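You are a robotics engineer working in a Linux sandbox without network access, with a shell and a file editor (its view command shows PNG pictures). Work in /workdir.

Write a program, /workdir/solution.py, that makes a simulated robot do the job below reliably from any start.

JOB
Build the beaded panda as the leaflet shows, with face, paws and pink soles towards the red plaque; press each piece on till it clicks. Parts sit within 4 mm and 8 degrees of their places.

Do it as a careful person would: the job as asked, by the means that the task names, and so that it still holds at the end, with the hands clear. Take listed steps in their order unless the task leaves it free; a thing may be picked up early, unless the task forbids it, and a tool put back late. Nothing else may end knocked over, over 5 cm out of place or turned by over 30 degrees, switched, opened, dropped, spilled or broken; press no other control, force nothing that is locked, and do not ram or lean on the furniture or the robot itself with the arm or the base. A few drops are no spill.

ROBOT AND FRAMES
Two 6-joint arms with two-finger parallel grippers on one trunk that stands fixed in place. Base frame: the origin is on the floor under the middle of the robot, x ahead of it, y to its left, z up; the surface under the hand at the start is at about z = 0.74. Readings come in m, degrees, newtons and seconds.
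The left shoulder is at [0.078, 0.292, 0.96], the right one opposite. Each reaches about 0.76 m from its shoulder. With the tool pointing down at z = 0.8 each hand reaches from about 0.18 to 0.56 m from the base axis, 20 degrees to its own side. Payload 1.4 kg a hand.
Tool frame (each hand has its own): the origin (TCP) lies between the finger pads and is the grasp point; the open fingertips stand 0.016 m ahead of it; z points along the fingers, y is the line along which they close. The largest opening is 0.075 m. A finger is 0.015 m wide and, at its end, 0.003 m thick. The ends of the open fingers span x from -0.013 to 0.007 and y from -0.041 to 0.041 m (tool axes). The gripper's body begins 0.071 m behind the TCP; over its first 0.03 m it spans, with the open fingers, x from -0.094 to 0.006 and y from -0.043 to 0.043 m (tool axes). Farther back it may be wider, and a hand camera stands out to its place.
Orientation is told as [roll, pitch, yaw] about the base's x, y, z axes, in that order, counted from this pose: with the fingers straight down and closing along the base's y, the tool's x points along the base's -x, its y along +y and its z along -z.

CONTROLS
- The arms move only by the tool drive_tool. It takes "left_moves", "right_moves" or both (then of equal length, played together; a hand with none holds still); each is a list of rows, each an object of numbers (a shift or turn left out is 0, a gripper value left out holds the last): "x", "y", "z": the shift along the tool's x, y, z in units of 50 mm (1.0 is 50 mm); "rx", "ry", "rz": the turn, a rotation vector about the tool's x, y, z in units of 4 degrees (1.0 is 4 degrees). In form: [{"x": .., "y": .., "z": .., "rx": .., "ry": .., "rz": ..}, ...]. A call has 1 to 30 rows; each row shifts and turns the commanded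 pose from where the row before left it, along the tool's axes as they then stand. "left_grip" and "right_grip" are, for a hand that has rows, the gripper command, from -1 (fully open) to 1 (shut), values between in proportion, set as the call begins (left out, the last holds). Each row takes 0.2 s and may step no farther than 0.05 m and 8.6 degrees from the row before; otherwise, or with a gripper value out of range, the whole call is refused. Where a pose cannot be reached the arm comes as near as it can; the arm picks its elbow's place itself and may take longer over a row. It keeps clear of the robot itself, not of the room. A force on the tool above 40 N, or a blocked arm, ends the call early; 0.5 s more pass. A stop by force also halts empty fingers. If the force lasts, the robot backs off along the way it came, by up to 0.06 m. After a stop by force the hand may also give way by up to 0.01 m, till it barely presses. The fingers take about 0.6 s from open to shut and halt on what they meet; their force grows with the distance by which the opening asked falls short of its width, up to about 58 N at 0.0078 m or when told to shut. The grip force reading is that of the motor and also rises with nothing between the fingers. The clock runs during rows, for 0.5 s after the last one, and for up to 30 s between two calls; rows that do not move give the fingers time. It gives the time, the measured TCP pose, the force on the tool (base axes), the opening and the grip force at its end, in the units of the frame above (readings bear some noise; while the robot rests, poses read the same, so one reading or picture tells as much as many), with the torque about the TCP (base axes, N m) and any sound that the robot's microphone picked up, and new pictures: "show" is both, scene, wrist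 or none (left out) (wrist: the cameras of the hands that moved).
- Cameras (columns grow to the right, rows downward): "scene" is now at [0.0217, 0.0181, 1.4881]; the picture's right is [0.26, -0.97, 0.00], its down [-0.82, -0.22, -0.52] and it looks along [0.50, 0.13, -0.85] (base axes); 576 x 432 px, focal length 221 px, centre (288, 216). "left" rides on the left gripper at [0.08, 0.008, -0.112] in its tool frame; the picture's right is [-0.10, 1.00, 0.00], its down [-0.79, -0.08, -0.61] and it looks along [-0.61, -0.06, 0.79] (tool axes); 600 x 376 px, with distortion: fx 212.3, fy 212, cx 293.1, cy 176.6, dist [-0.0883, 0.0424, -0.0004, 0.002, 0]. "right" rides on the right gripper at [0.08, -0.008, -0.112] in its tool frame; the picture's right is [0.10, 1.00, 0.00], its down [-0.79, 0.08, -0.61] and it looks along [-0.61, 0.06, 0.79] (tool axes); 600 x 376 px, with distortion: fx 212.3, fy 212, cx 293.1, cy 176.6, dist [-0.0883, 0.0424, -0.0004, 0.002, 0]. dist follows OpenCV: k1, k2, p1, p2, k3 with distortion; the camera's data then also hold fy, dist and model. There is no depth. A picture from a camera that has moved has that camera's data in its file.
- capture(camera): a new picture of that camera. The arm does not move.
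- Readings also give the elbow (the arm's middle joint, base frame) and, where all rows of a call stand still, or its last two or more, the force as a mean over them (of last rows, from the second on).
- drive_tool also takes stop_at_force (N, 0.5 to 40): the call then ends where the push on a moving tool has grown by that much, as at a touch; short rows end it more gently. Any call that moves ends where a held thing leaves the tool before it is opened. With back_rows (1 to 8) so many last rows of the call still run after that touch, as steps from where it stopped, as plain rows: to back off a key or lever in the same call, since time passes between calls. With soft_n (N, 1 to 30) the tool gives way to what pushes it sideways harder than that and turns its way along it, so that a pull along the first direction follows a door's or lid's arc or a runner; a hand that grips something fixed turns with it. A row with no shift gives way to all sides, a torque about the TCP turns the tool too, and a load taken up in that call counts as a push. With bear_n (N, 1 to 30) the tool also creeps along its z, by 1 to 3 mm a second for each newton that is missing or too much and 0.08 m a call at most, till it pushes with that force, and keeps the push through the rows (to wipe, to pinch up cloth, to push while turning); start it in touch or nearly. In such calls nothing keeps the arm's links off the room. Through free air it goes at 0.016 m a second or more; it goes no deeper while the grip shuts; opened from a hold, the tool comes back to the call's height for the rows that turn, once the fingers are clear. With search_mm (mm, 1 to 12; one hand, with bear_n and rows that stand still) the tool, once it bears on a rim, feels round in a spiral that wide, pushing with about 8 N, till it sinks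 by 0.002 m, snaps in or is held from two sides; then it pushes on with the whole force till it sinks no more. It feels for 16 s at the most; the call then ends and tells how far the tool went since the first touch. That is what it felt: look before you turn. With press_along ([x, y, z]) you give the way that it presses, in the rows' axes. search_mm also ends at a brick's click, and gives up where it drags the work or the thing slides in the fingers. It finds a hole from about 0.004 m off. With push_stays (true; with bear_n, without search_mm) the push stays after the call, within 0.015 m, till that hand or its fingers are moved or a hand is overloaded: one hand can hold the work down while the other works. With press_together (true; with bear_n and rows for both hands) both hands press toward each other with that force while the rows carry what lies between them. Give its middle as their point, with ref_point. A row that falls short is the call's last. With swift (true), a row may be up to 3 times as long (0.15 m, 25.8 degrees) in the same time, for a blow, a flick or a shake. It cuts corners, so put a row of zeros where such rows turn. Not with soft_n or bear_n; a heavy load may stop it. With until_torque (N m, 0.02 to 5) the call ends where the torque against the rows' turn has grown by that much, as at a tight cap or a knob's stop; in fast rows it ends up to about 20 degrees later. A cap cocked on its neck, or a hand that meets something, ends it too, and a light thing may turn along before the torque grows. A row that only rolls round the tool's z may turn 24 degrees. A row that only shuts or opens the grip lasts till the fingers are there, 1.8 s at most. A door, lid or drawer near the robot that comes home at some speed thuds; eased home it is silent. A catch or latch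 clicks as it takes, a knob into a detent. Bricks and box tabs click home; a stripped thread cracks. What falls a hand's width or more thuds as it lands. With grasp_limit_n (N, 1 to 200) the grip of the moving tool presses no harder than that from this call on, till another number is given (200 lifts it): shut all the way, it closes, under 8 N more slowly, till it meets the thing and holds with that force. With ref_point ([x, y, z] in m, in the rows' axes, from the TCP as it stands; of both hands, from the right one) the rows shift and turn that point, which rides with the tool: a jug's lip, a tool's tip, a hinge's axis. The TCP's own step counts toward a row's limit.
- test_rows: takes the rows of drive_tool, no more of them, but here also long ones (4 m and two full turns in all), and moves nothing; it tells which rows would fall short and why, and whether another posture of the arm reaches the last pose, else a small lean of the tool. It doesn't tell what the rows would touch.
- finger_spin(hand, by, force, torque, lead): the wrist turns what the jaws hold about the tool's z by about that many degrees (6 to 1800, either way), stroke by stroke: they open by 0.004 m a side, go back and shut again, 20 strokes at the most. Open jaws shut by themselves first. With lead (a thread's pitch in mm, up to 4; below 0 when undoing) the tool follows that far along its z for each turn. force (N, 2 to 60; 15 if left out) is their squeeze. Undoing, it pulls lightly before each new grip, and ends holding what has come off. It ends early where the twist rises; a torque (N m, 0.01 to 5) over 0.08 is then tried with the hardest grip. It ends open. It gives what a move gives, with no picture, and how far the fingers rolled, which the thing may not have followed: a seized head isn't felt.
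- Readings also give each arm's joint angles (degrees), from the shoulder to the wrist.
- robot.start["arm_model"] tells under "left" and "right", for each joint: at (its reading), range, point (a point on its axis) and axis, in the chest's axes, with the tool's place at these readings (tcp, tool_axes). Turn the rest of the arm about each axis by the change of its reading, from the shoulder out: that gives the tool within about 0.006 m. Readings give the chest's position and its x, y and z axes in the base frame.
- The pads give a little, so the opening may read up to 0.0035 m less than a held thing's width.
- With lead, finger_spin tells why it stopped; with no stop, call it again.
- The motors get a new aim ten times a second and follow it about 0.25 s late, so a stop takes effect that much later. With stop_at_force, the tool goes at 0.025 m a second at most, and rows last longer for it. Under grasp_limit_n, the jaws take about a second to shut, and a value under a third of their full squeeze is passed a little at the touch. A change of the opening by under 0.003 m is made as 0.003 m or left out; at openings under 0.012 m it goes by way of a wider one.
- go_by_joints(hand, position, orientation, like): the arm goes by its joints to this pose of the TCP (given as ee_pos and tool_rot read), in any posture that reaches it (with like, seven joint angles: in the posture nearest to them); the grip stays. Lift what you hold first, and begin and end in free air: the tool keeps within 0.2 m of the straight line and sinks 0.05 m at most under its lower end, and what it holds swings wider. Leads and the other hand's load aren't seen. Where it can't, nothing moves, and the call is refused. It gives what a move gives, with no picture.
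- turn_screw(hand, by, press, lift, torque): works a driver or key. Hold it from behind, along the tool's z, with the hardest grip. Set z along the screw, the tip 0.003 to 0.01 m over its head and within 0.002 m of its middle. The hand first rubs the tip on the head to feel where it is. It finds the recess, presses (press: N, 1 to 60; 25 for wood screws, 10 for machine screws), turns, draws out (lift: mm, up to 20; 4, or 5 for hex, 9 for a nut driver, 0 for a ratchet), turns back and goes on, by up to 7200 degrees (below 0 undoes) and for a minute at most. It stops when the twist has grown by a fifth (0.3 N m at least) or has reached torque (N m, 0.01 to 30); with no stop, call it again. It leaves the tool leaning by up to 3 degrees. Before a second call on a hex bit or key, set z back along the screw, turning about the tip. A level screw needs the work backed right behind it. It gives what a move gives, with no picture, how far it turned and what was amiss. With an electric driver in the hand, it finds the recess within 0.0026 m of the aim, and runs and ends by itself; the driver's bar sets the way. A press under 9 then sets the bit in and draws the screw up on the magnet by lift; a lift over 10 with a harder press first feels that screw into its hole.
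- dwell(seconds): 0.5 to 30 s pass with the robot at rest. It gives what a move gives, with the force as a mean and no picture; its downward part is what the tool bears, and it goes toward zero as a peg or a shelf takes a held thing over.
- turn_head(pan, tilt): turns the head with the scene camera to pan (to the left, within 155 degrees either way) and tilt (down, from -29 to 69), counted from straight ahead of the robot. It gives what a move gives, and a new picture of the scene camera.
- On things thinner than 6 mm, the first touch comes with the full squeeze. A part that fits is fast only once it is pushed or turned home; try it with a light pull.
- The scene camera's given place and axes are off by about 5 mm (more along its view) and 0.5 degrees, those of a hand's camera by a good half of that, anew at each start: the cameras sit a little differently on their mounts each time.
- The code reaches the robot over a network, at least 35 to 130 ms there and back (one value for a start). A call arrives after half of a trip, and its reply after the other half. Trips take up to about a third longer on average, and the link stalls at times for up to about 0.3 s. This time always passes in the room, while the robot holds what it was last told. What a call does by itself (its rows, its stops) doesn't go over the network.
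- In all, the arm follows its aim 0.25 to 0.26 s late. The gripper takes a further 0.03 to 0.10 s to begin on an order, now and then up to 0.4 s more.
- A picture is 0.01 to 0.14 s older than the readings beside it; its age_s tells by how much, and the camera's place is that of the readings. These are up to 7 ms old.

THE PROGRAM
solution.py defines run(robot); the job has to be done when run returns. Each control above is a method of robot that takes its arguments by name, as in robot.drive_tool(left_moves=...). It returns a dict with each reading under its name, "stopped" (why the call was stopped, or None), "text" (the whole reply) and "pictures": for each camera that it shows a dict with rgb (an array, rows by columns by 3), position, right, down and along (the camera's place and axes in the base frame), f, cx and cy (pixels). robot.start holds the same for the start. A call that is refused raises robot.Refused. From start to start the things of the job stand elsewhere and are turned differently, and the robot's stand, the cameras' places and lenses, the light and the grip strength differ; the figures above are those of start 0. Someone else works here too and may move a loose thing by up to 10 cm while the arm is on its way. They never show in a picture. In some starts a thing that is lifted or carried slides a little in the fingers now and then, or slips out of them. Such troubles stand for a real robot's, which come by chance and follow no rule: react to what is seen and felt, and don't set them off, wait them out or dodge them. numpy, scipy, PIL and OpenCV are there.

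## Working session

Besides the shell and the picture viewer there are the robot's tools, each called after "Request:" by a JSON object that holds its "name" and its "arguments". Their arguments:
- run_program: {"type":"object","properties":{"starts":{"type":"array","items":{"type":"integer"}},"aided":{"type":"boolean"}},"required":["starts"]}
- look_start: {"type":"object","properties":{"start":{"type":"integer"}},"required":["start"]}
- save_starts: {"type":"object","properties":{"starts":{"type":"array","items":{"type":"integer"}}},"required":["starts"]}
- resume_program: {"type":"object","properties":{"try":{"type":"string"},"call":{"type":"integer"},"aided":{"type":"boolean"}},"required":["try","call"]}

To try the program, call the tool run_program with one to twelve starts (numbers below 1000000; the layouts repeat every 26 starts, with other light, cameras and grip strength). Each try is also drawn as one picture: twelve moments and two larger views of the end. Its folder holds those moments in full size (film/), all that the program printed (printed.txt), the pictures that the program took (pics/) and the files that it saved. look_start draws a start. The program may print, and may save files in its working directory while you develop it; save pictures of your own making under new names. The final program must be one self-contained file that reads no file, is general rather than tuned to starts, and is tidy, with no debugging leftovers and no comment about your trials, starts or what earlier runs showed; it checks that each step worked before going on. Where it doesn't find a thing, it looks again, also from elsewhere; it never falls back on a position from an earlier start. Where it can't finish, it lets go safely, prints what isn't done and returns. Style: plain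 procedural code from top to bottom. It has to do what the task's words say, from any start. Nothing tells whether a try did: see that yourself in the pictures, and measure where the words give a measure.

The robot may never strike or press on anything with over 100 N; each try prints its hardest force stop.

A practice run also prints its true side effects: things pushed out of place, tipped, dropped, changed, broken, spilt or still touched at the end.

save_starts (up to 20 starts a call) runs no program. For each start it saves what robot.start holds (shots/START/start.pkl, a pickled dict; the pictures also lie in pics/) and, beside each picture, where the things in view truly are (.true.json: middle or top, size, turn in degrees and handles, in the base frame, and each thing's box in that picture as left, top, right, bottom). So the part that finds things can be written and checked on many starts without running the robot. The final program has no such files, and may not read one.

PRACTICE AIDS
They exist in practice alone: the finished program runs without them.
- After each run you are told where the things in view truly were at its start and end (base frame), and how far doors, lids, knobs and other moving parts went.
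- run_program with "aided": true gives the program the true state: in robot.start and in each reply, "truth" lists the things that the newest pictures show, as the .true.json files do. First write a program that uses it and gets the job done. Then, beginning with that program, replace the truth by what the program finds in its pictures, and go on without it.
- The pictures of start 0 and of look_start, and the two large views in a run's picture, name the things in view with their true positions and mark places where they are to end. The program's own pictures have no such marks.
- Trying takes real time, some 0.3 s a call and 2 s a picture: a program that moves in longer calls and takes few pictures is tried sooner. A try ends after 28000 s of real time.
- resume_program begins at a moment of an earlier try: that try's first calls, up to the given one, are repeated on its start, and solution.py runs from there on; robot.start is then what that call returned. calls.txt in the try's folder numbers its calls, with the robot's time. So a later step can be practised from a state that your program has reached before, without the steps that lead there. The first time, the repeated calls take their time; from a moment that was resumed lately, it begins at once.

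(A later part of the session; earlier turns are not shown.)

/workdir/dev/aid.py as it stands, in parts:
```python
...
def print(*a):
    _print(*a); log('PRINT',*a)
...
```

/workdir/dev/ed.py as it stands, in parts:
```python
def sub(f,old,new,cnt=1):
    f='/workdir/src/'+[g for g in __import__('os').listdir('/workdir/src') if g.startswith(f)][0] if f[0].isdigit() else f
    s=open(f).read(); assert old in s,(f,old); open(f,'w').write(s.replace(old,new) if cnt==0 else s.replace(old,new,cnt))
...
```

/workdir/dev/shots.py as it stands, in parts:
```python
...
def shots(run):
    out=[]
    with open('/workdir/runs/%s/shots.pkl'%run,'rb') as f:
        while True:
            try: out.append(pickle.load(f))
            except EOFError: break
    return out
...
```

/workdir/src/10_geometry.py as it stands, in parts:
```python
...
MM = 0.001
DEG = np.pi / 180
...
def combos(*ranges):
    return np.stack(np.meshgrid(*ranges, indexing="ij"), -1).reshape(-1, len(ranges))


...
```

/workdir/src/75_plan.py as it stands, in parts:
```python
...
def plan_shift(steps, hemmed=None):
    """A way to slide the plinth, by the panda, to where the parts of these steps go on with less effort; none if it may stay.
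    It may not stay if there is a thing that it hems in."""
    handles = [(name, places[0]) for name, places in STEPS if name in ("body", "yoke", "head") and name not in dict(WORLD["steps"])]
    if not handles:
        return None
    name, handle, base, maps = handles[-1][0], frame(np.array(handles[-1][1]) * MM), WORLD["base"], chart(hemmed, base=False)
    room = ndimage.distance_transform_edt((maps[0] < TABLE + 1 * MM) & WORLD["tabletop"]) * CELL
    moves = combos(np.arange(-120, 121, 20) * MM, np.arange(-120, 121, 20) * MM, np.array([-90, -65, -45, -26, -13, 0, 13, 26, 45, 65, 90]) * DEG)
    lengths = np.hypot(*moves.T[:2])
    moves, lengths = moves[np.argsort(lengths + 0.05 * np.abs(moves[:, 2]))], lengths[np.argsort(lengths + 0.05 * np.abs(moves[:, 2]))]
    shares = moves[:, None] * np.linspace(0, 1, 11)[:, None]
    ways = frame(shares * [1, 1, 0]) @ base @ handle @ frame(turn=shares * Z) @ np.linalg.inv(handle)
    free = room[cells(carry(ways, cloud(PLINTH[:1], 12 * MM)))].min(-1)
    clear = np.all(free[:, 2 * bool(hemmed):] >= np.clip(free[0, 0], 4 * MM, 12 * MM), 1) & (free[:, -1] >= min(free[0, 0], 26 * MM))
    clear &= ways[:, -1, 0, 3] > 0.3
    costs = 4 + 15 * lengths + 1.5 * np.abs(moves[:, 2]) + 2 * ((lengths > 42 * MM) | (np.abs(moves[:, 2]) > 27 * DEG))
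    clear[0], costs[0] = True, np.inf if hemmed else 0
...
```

Request:
{"name": "run_program", "arguments": {"starts": [72,73,74,75], "aided": true}}

```text
start 72: the program ran to its end; ended at 1415 s after 960 calls; force stops 0; side effects: none; picture: runs/038_start72/film.png
truly, at the start (base frame, m): panda plinth middle [0.379, 0.159, 0.757], turned 170.0 degrees; panda body middle [0.406, 0.297, 0.769], turned -123.0 degrees; panda shoulder yoke middle [0.226, 0.197, 0.753], turned -69.0 degrees; panda head middle [0.25, 0.282, 0.765], turned -4.0 degrees; panda ear middle [0.486, 0.29, 0.749], turned 155.0 degrees; panda foot middle [0.26, 0.058, 0.751], turned 162.0 degrees; panda ear middle [0.507, -0.061, 0.749], turned -26.0 degrees; panda foot middle [0.521, 0.069, 0.751], turned -149.0 degrees; panda tail middle [0.494, 0.231, 0.749], turned 167.0 degrees; bamboo stalk middle [0.463, -0.154, 0.808], turned -107.0 degrees; bamboo sprig middle [0.381, -0.005, 0.753], turned 74.0 degrees; stalk holder middle [0.463, -0.154, 0.755], turned -107.0 degrees; sample sign middle [0.615, 0.398, 0.757], turned -84.0 degrees
truly, at the end (base frame, m): panda plinth middle [0.384, 0.141, 0.757], turned 178.0 degrees; panda body middle [0.396, 0.138, 0.791], turned 55.0 degrees; panda shoulder yoke middle [0.396, 0.147, 0.826], turned 177.0 degrees; panda head middle [0.395, 0.141, 0.857], turned -174.0 degrees; panda ear middle [0.412, 0.141, 0.883], turned -77.0 degrees; panda foot middle [0.419, 0.177, 0.773], turned 175.0 degrees; panda ear middle [0.38, 0.137, 0.884], turned 102.0 degrees; panda foot middle [0.375, 0.178, 0.773], turned 179.0 degrees; bamboo stalk middle [0.334, 0.155, 0.824], turned -3.0 degrees; bamboo sprig middle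 [0.327, 0.155, 0.891], turned 179.0 degrees
The panda is built.

start 73: the program ran to its end; ended at 1579 s after 1014 calls; force stops 0; side effects: none; picture: runs/038_start73/film.png
truly, at the start (base frame, m): panda plinth middle [0.5, 0.091, 0.757], turned -16.0 degrees; panda body middle [0.576, 0.297, 0.769], turned -126.0 degrees; panda shoulder yoke middle [0.437, -0.238, 0.753], turned 148.0 degrees; panda head middle [0.347, 0.049, 0.765], turned -166.0 degrees; panda ear middle [0.626, 0.106, 0.749], turned -120.0 degrees; panda foot middle [0.408, 0.227, 0.751], turned 78.0 degrees; panda ear middle [0.39, -0.143, 0.749], turned -54.0 degrees; panda foot middle [0.6, 0.196, 0.751], turned 93.0 degrees; panda tail middle [0.494, -0.16, 0.749], turned 31.0 degrees; bamboo stalk middle [0.626, -0.113, 0.808], turned -67.0 degrees; bamboo sprig middle [0.457, -0.092, 0.753], turned -171.0 degrees; stalk holder middle [0.626, -0.113, 0.755], turned -67.0 degrees
truly, at the end (base frame, m): panda plinth middle [0.463, 0.122, 0.757], turned 4.0 degrees; panda body middle [0.451, 0.124, 0.791], turned -123.0 degrees; panda shoulder yoke middle [0.451, 0.115, 0.826], turned 4.0 degrees; panda head middle [0.452, 0.121, 0.857], turned 1.0 degrees; panda ear middle [0.469, 0.124, 0.883], turned -102.0 degrees; panda foot middle [0.431, 0.083, 0.773], turned 3.0 degrees; panda ear middle [0.436, 0.123, 0.884], turned -51.0 degrees; panda foot middle [0.475, 0.086, 0.773], turned 3.0 degrees; panda tail middle [0.448, 0.164, 0.771], turned 35.0 degrees; bamboo stalk middle [0.514, 0.114, 0.824], turned -148.0 degrees; bamboo sprig middle [0.51, 0.107, 0.891], turned -116.0 degrees
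no clear way for the right hand
The panda is built.

start 74: the program ran to its end; ended at 2468 s after 1490 calls; force stops 0; side effects: none; picture: runs/038_start74/film.png
truly, at the start (base frame, m): panda plinth middle [0.347, 0.135, 0.757], turned 96.0 degrees; panda body middle [0.615, 0.366, 0.769], turned -18.0 degrees; panda shoulder yoke middle [0.436, -0.05, 0.753], turned 177.0 degrees; panda head middle [0.571, 0.161, 0.765], turned 124.0 degrees; panda ear middle [0.477, -0.114, 0.749], turned 78.0 degrees; panda foot middle [0.467, 0.024, 0.751], turned 59.0 degrees; panda ear middle [0.644, 0.125, 0.749], turned 74.0 degrees; panda foot middle [0.574, -0.236, 0.751], turned -38.0 degrees; panda tail middle [0.47, 0.146, 0.749], turned -86.0 degrees; bamboo stalk middle [0.52, -0.039, 0.808], turned -80.0 degrees; bamboo sprig middle [0.604, 0.049, 0.753], turned 86.0 degrees; stalk holder middle [0.52, -0.039, 0.755], turned -80.0 degrees
truly, at the end (base frame, m): panda plinth middle [0.386, 0.131, 0.757], turned 84.0 degrees; panda body middle [0.383, 0.119, 0.791], turned 59.0 degrees; panda shoulder yoke middle [0.392, 0.118, 0.826], turned 82.0 degrees; panda head middle [0.385, 0.119, 0.857], turned 87.0 degrees; panda ear middle [0.381, 0.102, 0.883], turned 161.0 degrees; panda foot middle [0.424, 0.137, 0.773], turned 86.0 degrees; panda ear middle [0.383, 0.135, 0.884], turned 39.0 degrees; panda foot middle [0.419, 0.093, 0.773], turned 84.0 degrees; panda tail middle [0.343, 0.123, 0.771], turned 29.0 degrees; bamboo stalk middle [0.404, 0.179, 0.824], turned -6.0 degrees; bamboo sprig middle [0.405, 0.186, 0.891], turned 83.0 degrees
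the body has slid in the fingers
stopped in row 7 (left hand): the held thing left the tool; the commanded pose is now the measured one
The panda is built.

start 75: the program ran to its end; ended at 1541 s after 985 calls; force stops 0; side effects: none; picture: runs/038_start75/film.png
truly, at the start (base frame, m): panda plinth middle [0.479, 0.185, 0.757], turned -165.0 degrees; panda body middle [0.334, 0.085, 0.769], turned -42.0 degrees; panda shoulder yoke middle [0.326, -0.118, 0.753], turned -77.0 degrees; panda head middle [0.358, 0.426, 0.765], turned -128.0 degrees; panda ear middle [0.254, 0.117, 0.749], turned 54.0 degrees; panda foot middle [0.426, 0.021, 0.751], turned -151.0 degrees; panda ear middle [0.516, 0.063, 0.749], turned 39.0 degrees; panda foot middle [0.43, -0.068, 0.751], turned -70.0 degrees; panda tail middle [0.613, 0.166, 0.749], turned -49.0 degrees; bamboo stalk middle [0.518, -0.068, 0.808], turned -125.0 degrees; bamboo sprig middle [0.505, -0.19, 0.753], turned -138.0 degrees; stalk holder middle [0.518, -0.068, 0.755], turned -125.0 degrees
truly, at the end (base frame, m): panda plinth middle [0.484, 0.224, 0.757], turned 179.0 degrees; panda body middle [0.496, 0.222, 0.791], turned 137.0 degrees; panda shoulder yoke middle [0.496, 0.23, 0.826], turned 179.0 degrees; panda head middle [0.496, 0.224, 0.857], turned 180.0 degrees; panda ear middle [0.48, 0.22, 0.884], turned -175.0 degrees; panda foot middle [0.475, 0.261, 0.773], turned 179.0 degrees; panda ear middle [0.513, 0.22, 0.884], turned -174.0 degrees; panda foot middle [0.519, 0.26, 0.773], turned 177.0 degrees; panda tail middle [0.496, 0.181, 0.771], turned 132.0 degrees; bamboo stalk middle [0.434, 0.236, 0.824], turned -30.0 degrees; bamboo sprig middle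 [0.438, 0.23, 0.891], turned -61.0 degrees
The panda is built.
```

```bash
cd /workdir; for s in 72 73 74 75; do echo == $s; grep -E "FORCE|shift |PRINT|RESULT" runs/038_start$s/out.txt | cut -c1-220; done
```

```text
== 72
 559.1 FORCE make_room head
 559.1 shift left [90. 10.] [-3.4 19.7  0. ] yaw 0.0
 593.4 FORCED True
 734.2 FORCE make_room ear
 734.2 shift left [90. 10.] [-19.5  -1.    0. ] yaw 13.0
 775.2 FORCED True
1229.8 FORCE make_room sprig
1229.8 shift left [90. 10.] [0.1 2.8 0. ] yaw 13.0
1269.8 FORCED True
1411.4 PRINT The panda is built.
1411.4 RESULT FAIL body 0.6/0 foot 0.8/-3 foot 1.4/1 tail 1.5/0 yoke 0.6/-1 BAD head 1.0/8 ear 3.2/0 ear 2.4/0 stalk 0.9/0 sprig 1.3/1
== 73
 770.2 FORCE make_room head
 770.2 shift left [-90.  20.] [0.1 2.8 0. ] yaw 13.0
 808.5 FORCED True
 928.6 FORCE make_room ear
 928.6 shift left [-90.  10.] [-22.4  19.8   0. ] yaw 13.0
 973.3 FORCED True
1262.5 PRINT no clear way for the right hand
1390.7 FORCE make_room sprig
1390.7 shift left [-90.  10.] [-18.9  21.1   0. ] yaw 0.0
1433.2 FORCED True
1575.7 PRINT The panda is built.
1575.7 RESULT ok body 0.8/-0 foot 1.5/-1 foot 1.4/-1 tail 1.1/-0 yoke 0.8/0 head 1.3/-3 ear 2.7/0 ear 1.2/0 stalk 1.5/0 sprig 1.0/-0
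== 74
 130.5 PRINT the body has slid in the fingers
 260.3 shift left [135.  10.] [ -1.6 -17.2   0. ] yaw 13.0
 745.8 PRINT stopped in row 7 (left hand): the held thing left the tool; the commanded pose is now the measured one
1748.4 FORCE make_room head
1748.4 shift left [-90.  30.] [17.3 -9.8  0. ] yaw -26.0
1782.4 FORCED True
1917.6 FORCE make_room ear
1917.6 shift left [-90.  10.] [0.1 2.8 0. ] yaw 13.0
1957.7 FORCED True
2299.5 FORCE make_room sprig
2299.5 shift left [-90.  10.] [  4.6 -39.7   0. ] yaw 0.0
2339.0 FORCED True
2464.1 PRINT The panda is built.
2464.1 RESULT ok body 0.4/0 foot 1.3/0 foot 0.8/2 tail 2.1/0 yoke 1.0/-2 head 0.7/3 ear 0.5/0 ear 2.0/-0 stalk 0.4/-0 sprig 0.2/-1
== 75
 647.8 FORCE make_room head
 647.8 shift left [90. 10.] [-0.8 -2.6  0. ] yaw -13.0
 688.7 FORCED True
 814.2 FORCE make_room ear
 814.2 shift left [90. 10.] [20.1  1.6  0. ] yaw 13.0
 861.7 FORCED True
1198.1 FORCE make_room sprig
1198.1 shift left [90. 10.] [-23.9 -18.9   0. ] yaw -13.0
1238.5 FORCED True
1536.4 PRINT The panda is built.
1536.4 RESULT ok body 0.2/-0 foot 1.4/-2 foot 1.2/0 tail 1.4/-0 yoke 0.6/0 head 0.7/1 ear 1.5/0 ear 2.3/-0 stalk 1.9/0 sprig 2.3/0
```

```bash
cd /workdir; cat > /tmp/tw.py <<'EOF'
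import pickle,sys
for run in sys.argv[1:]:
    f=open('runs/%s/shots.pkl'%run,'rb'); last=None
    print(run)
    while True:
        try: P=pickle.load(f)
        except EOFError: break
        tr={t['name']:t for t in (P['truth'] or [])}
        if 'panda plinth' in tr:
            b=tr['panda plinth']['yaw']; row=[round(b)]
            for n in ('panda shoulder yoke','panda head'):
                t=tr.get(n)
                row.append(round((t['yaw']-b+180)%360-180) if t and t['centre'][2]>0.81 and abs(t['centre'][0]-tr['panda plinth']['centre'][0])<0.03 and abs(t['centre'][1]-tr['panda plinth']['centre'][1])<0.03 else None)
            if row!=last: print('  %.0f'%P['t'],row); last=row
EOF
python /tmp/tw.py 038_start72 038_start73 038_start74 038_start75
```

```text
038_start72
  7 [170, None, None]
  529 [170, 0, None]
  571 [170, -1, None]
  689 [170, -1, -4]
  793 [177, -1, -3]
  1019 [177, -1, -2]
  1051 [177, -1, -1]
  1288 [178, -1, 8]
038_start73
  7 [-16, None, None]
  735 [-16, 1, None]
  738 [-16, 0, None]
  783 [-16, 1, None]
  826 [-6, 0, None]
  900 [-6, 0, -2]
  946 [-6, 1, -2]
  995 [5, 1, -4]
  1403 [5, 0, -4]
  1453 [4, 0, -3]
038_start74
  8 [96, None, None]
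  318 [104, None, None]
  1698 [104, -1, None]
  1761 [104, -2, None]
  1802 [79, -1, None]
  1880 [79, -1, -1]
  1883 [79, -1, -2]
  1893 [79, -1, -1]
  1977 [84, -2, 4]
  2215 [84, -2, 3]
038_start75
  8 [-165, None, None]
  619 [-165, -1, None]
  621 [-165, 0, None]
  707 [-175, 0, None]
  788 [-175, 0, -1]
  791 [-175, 0, -2]
  831 [-175, 0, -1]
  878 [-169, 0, 1]
  1212 [-170, 0, 1]
  1256 [179, 0, 1]
```

```bash
cd /workdir; python - <<'EOF'
exec(open('dev/ed.py').read())
sub('75','''    moves = combos(np.arange(-120, 121, 20) * MM, np.arange(-120, 121, 20) * MM, np.array([-90, -65, -45, -26, -13, 0, 13, 26, 45, 65, 90]) * DEG)
''','''    # The head turns on its peg, so it serves for straight slides only.
    turns = np.array([0] if name == "head" else [-90, -65, -45, -26, -13, 0, 13, 26, 45, 65, 90]) * DEG
    moves = combos(np.arange(-120, 121, 20) * MM, np.arange(-120, 121, 20) * MM, turns)
''')
EOF
cat src/10_geometry.py src/50_motion.py
```

```text
"""Builds the beaded panda on its plinth.

The scene camera finds the plinth and the loose parts. Each arm is calibrated on the plinth, and its own camera then
fits models of the parts to their outlines. A part is picked up, checked in the fingers, felt onto its peg and pressed
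till it clicks; only then is its step ticked off. A part that slips or falls is found again, and righted if need be.
"""
from itertools import islice

import cv2
import numpy as np
from scipy import ndimage
from scipy.spatial import ConvexHull
from scipy.spatial.transform import Rotation

MM = 0.001
DEG = np.pi / 180
TABLE = 0.74
PLINTH_TOP = 22 * MM
HALF_PLINTH = np.array([70, 60]) * MM
X, Y, Z = np.eye(3)
RANDOM = np.random.default_rng(0)


# ---------------------------------------------------------------- frames

def frame(shift=(0, 0, 0), turn=(0, 0, 0)):
    """4 x 4 frames from shifts and rotation vectors."""
    shift, turn = np.broadcast_arrays(np.asarray(shift, float), np.asarray(turn, float))
    T = np.zeros(shift.shape[:-1] + (4, 4))
    T[..., :3, :3] = Rotation.from_rotvec(turn.reshape(-1, 3).copy()).as_matrix().reshape(shift.shape + (3,))
    T[..., :3, 3] = shift
    T[..., 3, 3] = 1
    return T


def nudge(step):
    return frame(step[:3], step[3:])


def between(A, B):
    """The shift and turn, in A's axes, that lead from frame A to frame B."""
    T = np.linalg.inv(A) @ B
    return np.r_[T[:3, 3], Rotation.from_matrix(T[:3, :3]).as_rotvec()]


def carry(T, points):
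    return points @ np.swapaxes(T[..., :3, :3], -1, -2) + (T[..., None, :3, 3] if T.ndim > 2 else T[:3, 3])


def adjoint(T):
    R = T[:3, :3]
    return np.block([[R, np.cross(T[:3, 3], R.T).T], [np.zeros((3, 3)), R]])


def standing(x, y, yaw=0.0):
    """The frame of a thing that stands upright on the table."""
    x, y, yaw = np.broadcast_arrays(x, y, yaw)
    return frame(np.stack([x, y, np.full(x.shape, TABLE)], -1), yaw[..., None] * Z)


def yaw_of(T):
    return np.arctan2(T[..., 1, 0], T[..., 0, 0])


def upright(T):
    """The nearest frame that stands upright on the table, on the plinth or higher up."""
    level = T[2, 3] - TABLE
    level = level if level > 2 * PLINTH_TOP else PLINTH_TOP * (level > 0.6 * PLINTH_TOP)
    return frame(level * Z) @ standing(T[0, 3], T[1, 3], yaw_of(T))


def wrap(angle):
    return (angle + np.pi) % (2 * np.pi) - np.pi


def combos(*ranges):
    return np.stack(np.meshgrid(*ranges, indexing="ij"), -1).reshape(-1, len(ranges))


def unit(v):
    return v / np.maximum(np.linalg.norm(v, axis=-1, keepdims=True), 1e-12)


# ---------------------------------------------------------------- the arms

HANDS = ("left", "right")
SHOULDER = {"left": np.array([0.06, 0.3, 0.96]), "right": np.array([0.06, -0.3, 0.96])}
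LINKS = [((0, 0, 0), Z), ((0.02, 0, 0), Y), ((0, 0, 0.264), Y), ((0.245, 0, 0.06), Y), ((0, 0, -0.074), X), ((0, 0, 0), Z)]
FLANGE = frame((-0.044, 0, -0.1663), np.pi * Y)
LOWEST = np.array([-140, -88, -66, -178, -88, -118]) * DEG
HIGHEST = np.array([140, 118, 85, -2, 88, 118]) * DEG
STIFFNESS = np.array([80, 80, 80, 10, 10, 10.0])


def forward(hand, joints):
    """The tool's frames at these joint angles, and each joint's screw axis."""
    T, screws = frame(SHOULDER[hand]), []
    for (offset, axis), angle in zip(LINKS, np.moveaxis(joints, -1, 0)):
        T = T @ frame(offset, np.multiply.outer(angle, axis))
        way = T[..., :3, :3] @ axis
        screws.append(np.concatenate([np.cross(T[..., :3, 3], way), way], -1))
    return T @ FLANGE, np.stack(screws, -1)


def backward(hand, T):
    """Joint angles for tool frames; not a number where they are out of reach."""
    W = T @ np.linalg.inv(FLANGE)
    x, y, z = np.moveaxis(W[..., :3, 3] - SHOULDER[hand], -1, 0)
    swing = np.arctan2(y, x)
    A = frame(turn=-swing[..., None] * Z) @ W
    pitch = np.arctan2(A[..., 0, 2], A[..., 2, 2])
    out, up = np.hypot(x, y) - 0.02 + 0.074 * np.sin(pitch), z + 0.074 * np.cos(pitch)
    upper, fore, span = 0.264, np.hypot(0.245, 0.06), np.hypot(out, up)
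    with np.errstate(invalid="ignore"):
        lift = np.arctan2(out, up) - np.arccos((upper ** 2 + span ** 2 - fore ** 2) / (2 * upper * span))
        elbow = np.arcsin((upper ** 2 + fore ** 2 - span ** 2) / (2 * upper * fore)) + np.arctan2(0.06, 0.245)
    return np.stack([swing, lift, elbow, pitch - lift - elbow, np.arcsin(np.clip(-A[..., 1, 2], -1, 1)),
                     np.arctan2(A[..., 1, 0], A[..., 1, 1])], -1)


# ---------------------------------------------------------------- moving
# A stance is (x, y, z, heading, tilt): the fingers close along a level line and lean by tilt towards the heading.

WORLD = {}
OPEN = 0.075
CELL = 2 * MM
CORNER = np.array([0.0, -0.7])
GRID = (480, 750)
MARGINS = np.array([1, 2, 4, 7])
WAY_SCALE = np.array([1, 0.45, 1.5, 0.1, 0.15])
SHELF = (0.147, 0.89)
BULGES = np.array([(59, 0, -166, 40), (0, 33, -14, 28), (0, -33, -14, 28), (7, 48, -50, 20), (7, -48, -50, 20), (-65, 0, -114, 78)]) * MM


class Trouble(Exception):
    """A step went wrong and has to be begun again."""


class NoWay(Trouble):
    """The arm can't move as it should."""


def pose_of(stance):
    stance = np.asarray(stance, float)
    return frame(stance[..., :3], stance[..., 3:4] * Z) @ frame(turn=(np.pi - stance[..., 4:5]) * Y)


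def stance_of(T):
    heading = np.arctan2(-T[0, 1], T[1, 1])
    return np.r_[T[:3, 3], heading, np.arctan2(T[0, 2] * np.cos(heading) + T[1, 2] * np.sin(heading), -T[2, 2])]


def raised(T, height):
    return frame(height * Z) @ T


def tool_reading(hand):
    reply = WORLD["reply"]
    turn = Rotation.from_euler("xyz", reply[hand + "_tool_rot"], degrees=True) * Rotation.from_rotvec(np.pi * Y)
    return frame(reply[hand + "_ee_pos"], turn.as_rotvec())


def joints_now(hand):
    return backward(hand, tool_reading(hand))


def tool_now(hand):
    return true_tool(hand, joints_now(hand))


def opening_now(hand):
    return WORLD["reply"][hand + "_grip_width"]


def hear(reply):
    WORLD["reply"] = reply
    WORLD["clicked"] |= "snap" in str(reply.get("heard"))
    return reply


def send(hand, rows, **extra):
    return hear(WORLD["robot"].drive_tool(**{hand + "_moves": rows}, **extra))


def jump(hand, joints):
    """Moves through free air to these joint readings, and so makes the commanded pose known."""
    T = forward(hand, joints)[0]
    angles = Rotation.from_matrix(T[:3, :3] @ np.diag([-1, 1, -1])).as_euler("xyz", degrees=True)
    try:
        hear(WORLD["robot"].go_by_joints(hand=hand, position=T[:3, 3].tolist(), orientation=angles.tolist()))
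    except WORLD["robot"].Refused:
        T = tool_reading(hand)
    ARMS[hand].update(command=T, lag=np.zeros(6), goal=None)


def rows_along(hand, path, step, turn):
    """Rows of at most this step that lead the command through these joint readings, and where they leave it."""
    if not np.isfinite(path).all():
        raise NoWay("a pose is out of reach")
    command, rows = ARMS[hand]["command"], []
    for joints in path:
        start = command
        way = between(start, forward(hand, joints)[0])
        count = int(max(np.linalg.norm(way[:3]) / step, np.linalg.norm(way[3:]) / turn)) + 1
        for k in range(1, count + 1):
            T = start @ nudge(way * k / count)
            row = between(command, T) / np.repeat([50 * MM, 4 * DEG], 3)
            rows.append(dict(zip(("x", "y", "z", "rx", "ry", "rz"), row.tolist())))
            command = T
    return rows, command


def in_reach(hand, path):
    """Asks the robot whether it can follow these joint readings."""
    path = [path[k] for k in np.unique(np.linspace(0, len(path) - 1, 14).round().astype(int))]
    rows = rows_along(hand, path, 1.0, np.pi)[0]
    return "fall short" not in WORLD["robot"].test_rows(**{hand + "_moves": rows})["text"]


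def drive(hand, path, step=25 * MM, opening=None):
    """Leads the command through these joint readings."""
    rows, ARMS[hand]["command"] = rows_along(hand, path, step, min(2.5 * DEG + step * 3, 8 * DEG))
    rows += [{}] * (4 if opening is not None else 0)
    extra = {} if opening is None else {hand + "_grip": float(np.clip(1 - 2 * opening / OPEN, -1, 1))}
    for first in range(0, len(rows), 30):
        reply = send(hand, rows[first:first + 30], **extra)
        if reply["stopped"] or "out of reach" in reply["text"]:
            jump(hand, joints_now(hand))
            raise Trouble(reply["stopped"]) if reply["stopped"] else NoWay("a move fell short")


def ease(hand, T):
    """A short move to a true tool frame. What the soft joints lagged behind the last one is made up for."""
    arm = ARMS[hand]
    if arm["goal"] is not None:
        arm["lag"] = np.clip(arm["lag"] + 0.8 * (arm["goal"] - joints_now(hand)), -4 * DEG, 4 * DEG)
    arm["goal"] = joints_for(hand, T)
    drive(hand, [arm["goal"] + arm["lag"]], step=6 * MM)


def load_of(hand):
    """The shape of what the hand holds, in the tool's frame."""
    held = ARMS[hand]["held"]
    return moved(mount(hand) @ held["frame"], SHAPES[held["name"]]) if held else []


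def bulk_of(hand, opening):
    """Points all over the hand and its load, in the tool's frame."""
    return np.vstack([hand_points(opening), hand_points(opening_now(hand)), cloud(load_of(hand), 5 * MM)])


def snapshot(hand):
    """A picture of the hand's camera, taken once the arm has come to rest."""
    for _ in range(4):
        before = tool_reading(hand)
        picture = send(hand, [{}], show="wrist")["pictures"][hand]
        if np.linalg.norm(between(before, tool_reading(hand)) * np.repeat([1, 0.15], 3)) < 0.6 * MM:
            break
    hiding = moved(np.linalg.inv(mount(hand)), gripper(opening_now(hand)))
    return dict(picture, table=table_tint(picture["rgb"][:260:3, ::3]), joints=joints_now(hand), camera=tool_now(hand) @ mount(hand),
                opening=opening_now(hand), load=load_of(hand), hidden=covered(picture, hiding), maps={}, slack=1)


def cells(points):
    index = ((points[..., :2] - CORNER) / CELL).astype(int)
    return index[..., 0].clip(0, GRID[0] - 1), index[..., 1].clip(0, GRID[1] - 1)


def relief(points, ground=TABLE):
    """Height maps of these points, widened by each of the margins."""
    heights = np.zeros(GRID, np.float32) + np.float32(ground)
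    heights[:int(SHELF[0] / CELL) + 1] = SHELF[1]
    np.maximum.at(heights, cells(points), points[:, 2].astype(np.float32))
    heights = cv2.morphologyEx(heights, cv2.MORPH_CLOSE, disc(1))
    return np.array([cv2.dilate(heights, disc(margin)) for margin in MARGINS])


def clearance(T, points, maps):
    """For each frame, how many of the margins these points keep from everything below and beside them."""
    placed = carry(T.astype(np.float32), points.astype(np.float32))
    rows, columns = cells(placed)
    return sum(np.all(placed[..., 2] > heights[rows, columns], -1).astype(int) for heights in maps)


def pushing(hand, joints, point, force):
    """The command that makes the soft joints push straight down at a point with this force."""
    screws = forward(hand, joints)[1]
    return joints - force * (screws[..., 2, :] + screws[..., 3, :] * point[1] - screws[..., 4, :] * point[0]) / STIFFNESS


def joint_room(hand, T):
    return room_at(hand, joints_for(hand, T))


def room_at(hand, joints):
    """How far the joints may turn from these readings till they reach a limit or the hand meets the trunk."""
    room = np.nan_to_num(np.minimum(joints - LOWEST, HIGHEST - joints).min(-1), nan=-1)
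    x, y, z = np.moveaxis(carry(forward(hand, np.nan_to_num(joints))[0], BULGES[:, :3]), -1, 0)
    shelf = np.hypot((x - SHELF[0]).clip(0), (z - SHELF[1]).clip(0))
    post = np.hypot((np.hypot(x - SHOULDER[hand][0], y - SHOULDER[hand][1]) - 0.05).clip(0), (z - 1.02).clip(0))
    return np.minimum(room, (np.minimum(shelf, post) - BULGES[:, 3]).min(-1) / 0.15)


def way_plans(ends):
    """Two lists of plans for a way between two ends, the shortest first: plain ones, and odd ones drawn by chance."""
    plain = [ends]
    for height, pull, bow in combos([0, 20, 45, 70, 100, 140, 180], [0, 40, 90, 160], [0, -90, 90]) * MM:
        turns = ends.copy()
        turns[:, 2] = np.maximum(ends[:, 2], ends[:, 2].min() + height)
        turns[:, 0] = np.minimum(ends[:, 0], ends[:, 0].max() - pull)
        middle = [turns.mean(0) + [bow, 0, 0, 0, 0]] if bow else []
        plain.append(np.array([ends[0], turns[0], *middle, turns[1], ends[1]]))
    strays = RANDOM.normal([0, 0, 25 * MM, 0, 0], [70 * MM, 12 * DEG, 40 * MM, 20 * DEG, 15 * DEG], (500, 2, 5))
    odd = [np.array([ends[0], *(ends + 0.2 * (ends[::-1] - ends) + stray), ends[1]]) for stray in strays]
    return [sorted(plans, key=lambda plan: np.linalg.norm(np.diff(plan, axis=0) * WAY_SCALE, axis=1).sum()) for plans in (plain, odd)]


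def routes(hand, start, goal, points, maps):
    """Clear ways between two stances, the best first, each a list of tool frames; they run in arcs about the shoulder."""
    centre = SHOULDER[hand][:2]
    ends = np.array([start, goal])
    bearing = np.arctan2(*(ends[:, :2] - centre).T[::-1])
    for plans in way_plans(np.c_[np.hypot(*(ends[:, :2] - centre).T), bearing, ends[:, 2], wrap(ends[:, 3] - bearing), ends[:, 4]]):
        tight = []
        for plan in plans:
            legs = [np.linspace(a, b, int(np.linalg.norm((b - a) * WAY_SCALE) / (12 * MM)) + 2)[1:]
                    for a, b in zip(plan, plan[1:]) if np.any(a != b) or len(plan) == 2] or [plan[-1:]]
            legs = [pose_of(np.c_[centre + leg[:, :1] * np.c_[np.cos(leg[:, 1]), np.sin(leg[:, 1])], leg[:, 2], leg[:, 3] + leg[:, 1], leg[:, 4]])
                    for leg in legs]
            poses = np.concatenate(legs)
            # The hand may be nearer to things at the two ends than on the way.
            from_end = np.minimum(np.arange(len(poses)), np.arange(len(poses))[::-1])
            if np.any(joint_room(hand, poses) < np.where(from_end < 2, -0.5, 1) * DEG):
                continue
            kept = clearance(raised(poses, -np.minimum(from_end, 3)[:, None] * 4 * MM), points, maps)
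            score = (kept + np.maximum(2 - from_end, 0) * (kept > 0)).min()
            way = np.concatenate([np.concatenate([leg[:-1][::-2][::-1], leg[-1:], leg[-1:]]) for leg in legs])[:-1]
            if score >= len(MARGINS):
                yield way
            elif score >= 2:
                tight.append((-score, len(tight), way))
        yield from (way for _, _, way in sorted(tight))


def travel(hand, T, opening=None):
    """Rises till the hand is clear, and moves by a clear way to a true tool frame."""
    points, maps = bulk_of(hand, opening or opening_now(hand)), WORLD["airways"]
    escape = raised(tool_now(hand), np.arange(16)[:, None] * 10 * MM)
    escape = escape[:1 + np.argmax((clearance(escape, points, maps) >= 2) & (joint_room(hand, escape) > 0))]
    for way in islice(routes(hand, stance_of(escape[-1]), stance_of(T), points, maps), 8):
        path = list(joints_for(hand, np.concatenate([escape[1:], way[:-1], T[None]])))
        if in_reach(hand, path):
            break
    else:
        raise NoWay("no clear way for the " + hand + " hand")
    ARMS[hand].update(lag=np.zeros(6), goal=path[-1])
    drive(hand, path, 16 * MM if ARMS[hand]["held"] else 35 * MM, opening)
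    if np.linalg.norm(between(tool_now(hand), T)[:3]) > 40 * MM:
        jump(hand, joints_now(hand))
        raise Trouble("the " + hand + " hand did not get where it was sent")


def parked(hand):
    side = np.sign(SHOULDER[hand][1])
    return pose_of([0.23, 0.47 * side, 1.0, 45 * DEG * side, 12 * DEG])


def park(hand):
    """Takes a hand out of the scene camera's way; where the maps show no way, it folds up first and then swings aside."""
    if np.linalg.norm(between(tool_now(hand), parked(hand))[:3]) < 30 * MM:
        return
    try:
        travel(hand, parked(hand), None if ARMS[hand]["held"] else OPEN)
    except NoWay:
        start, goal = joints_now(hand), joints_for(hand, parked(hand))
        high = np.where([1, 0, 0, 0, 1, 1], start, joints_for(hand, raised(parked(hand), 0.1)))
        drive(hand, list(np.linspace(start.clip(LOWEST, HIGHEST), high, 30)[2:]) + list(np.linspace(high, goal, 12)), 30 * MM)
```

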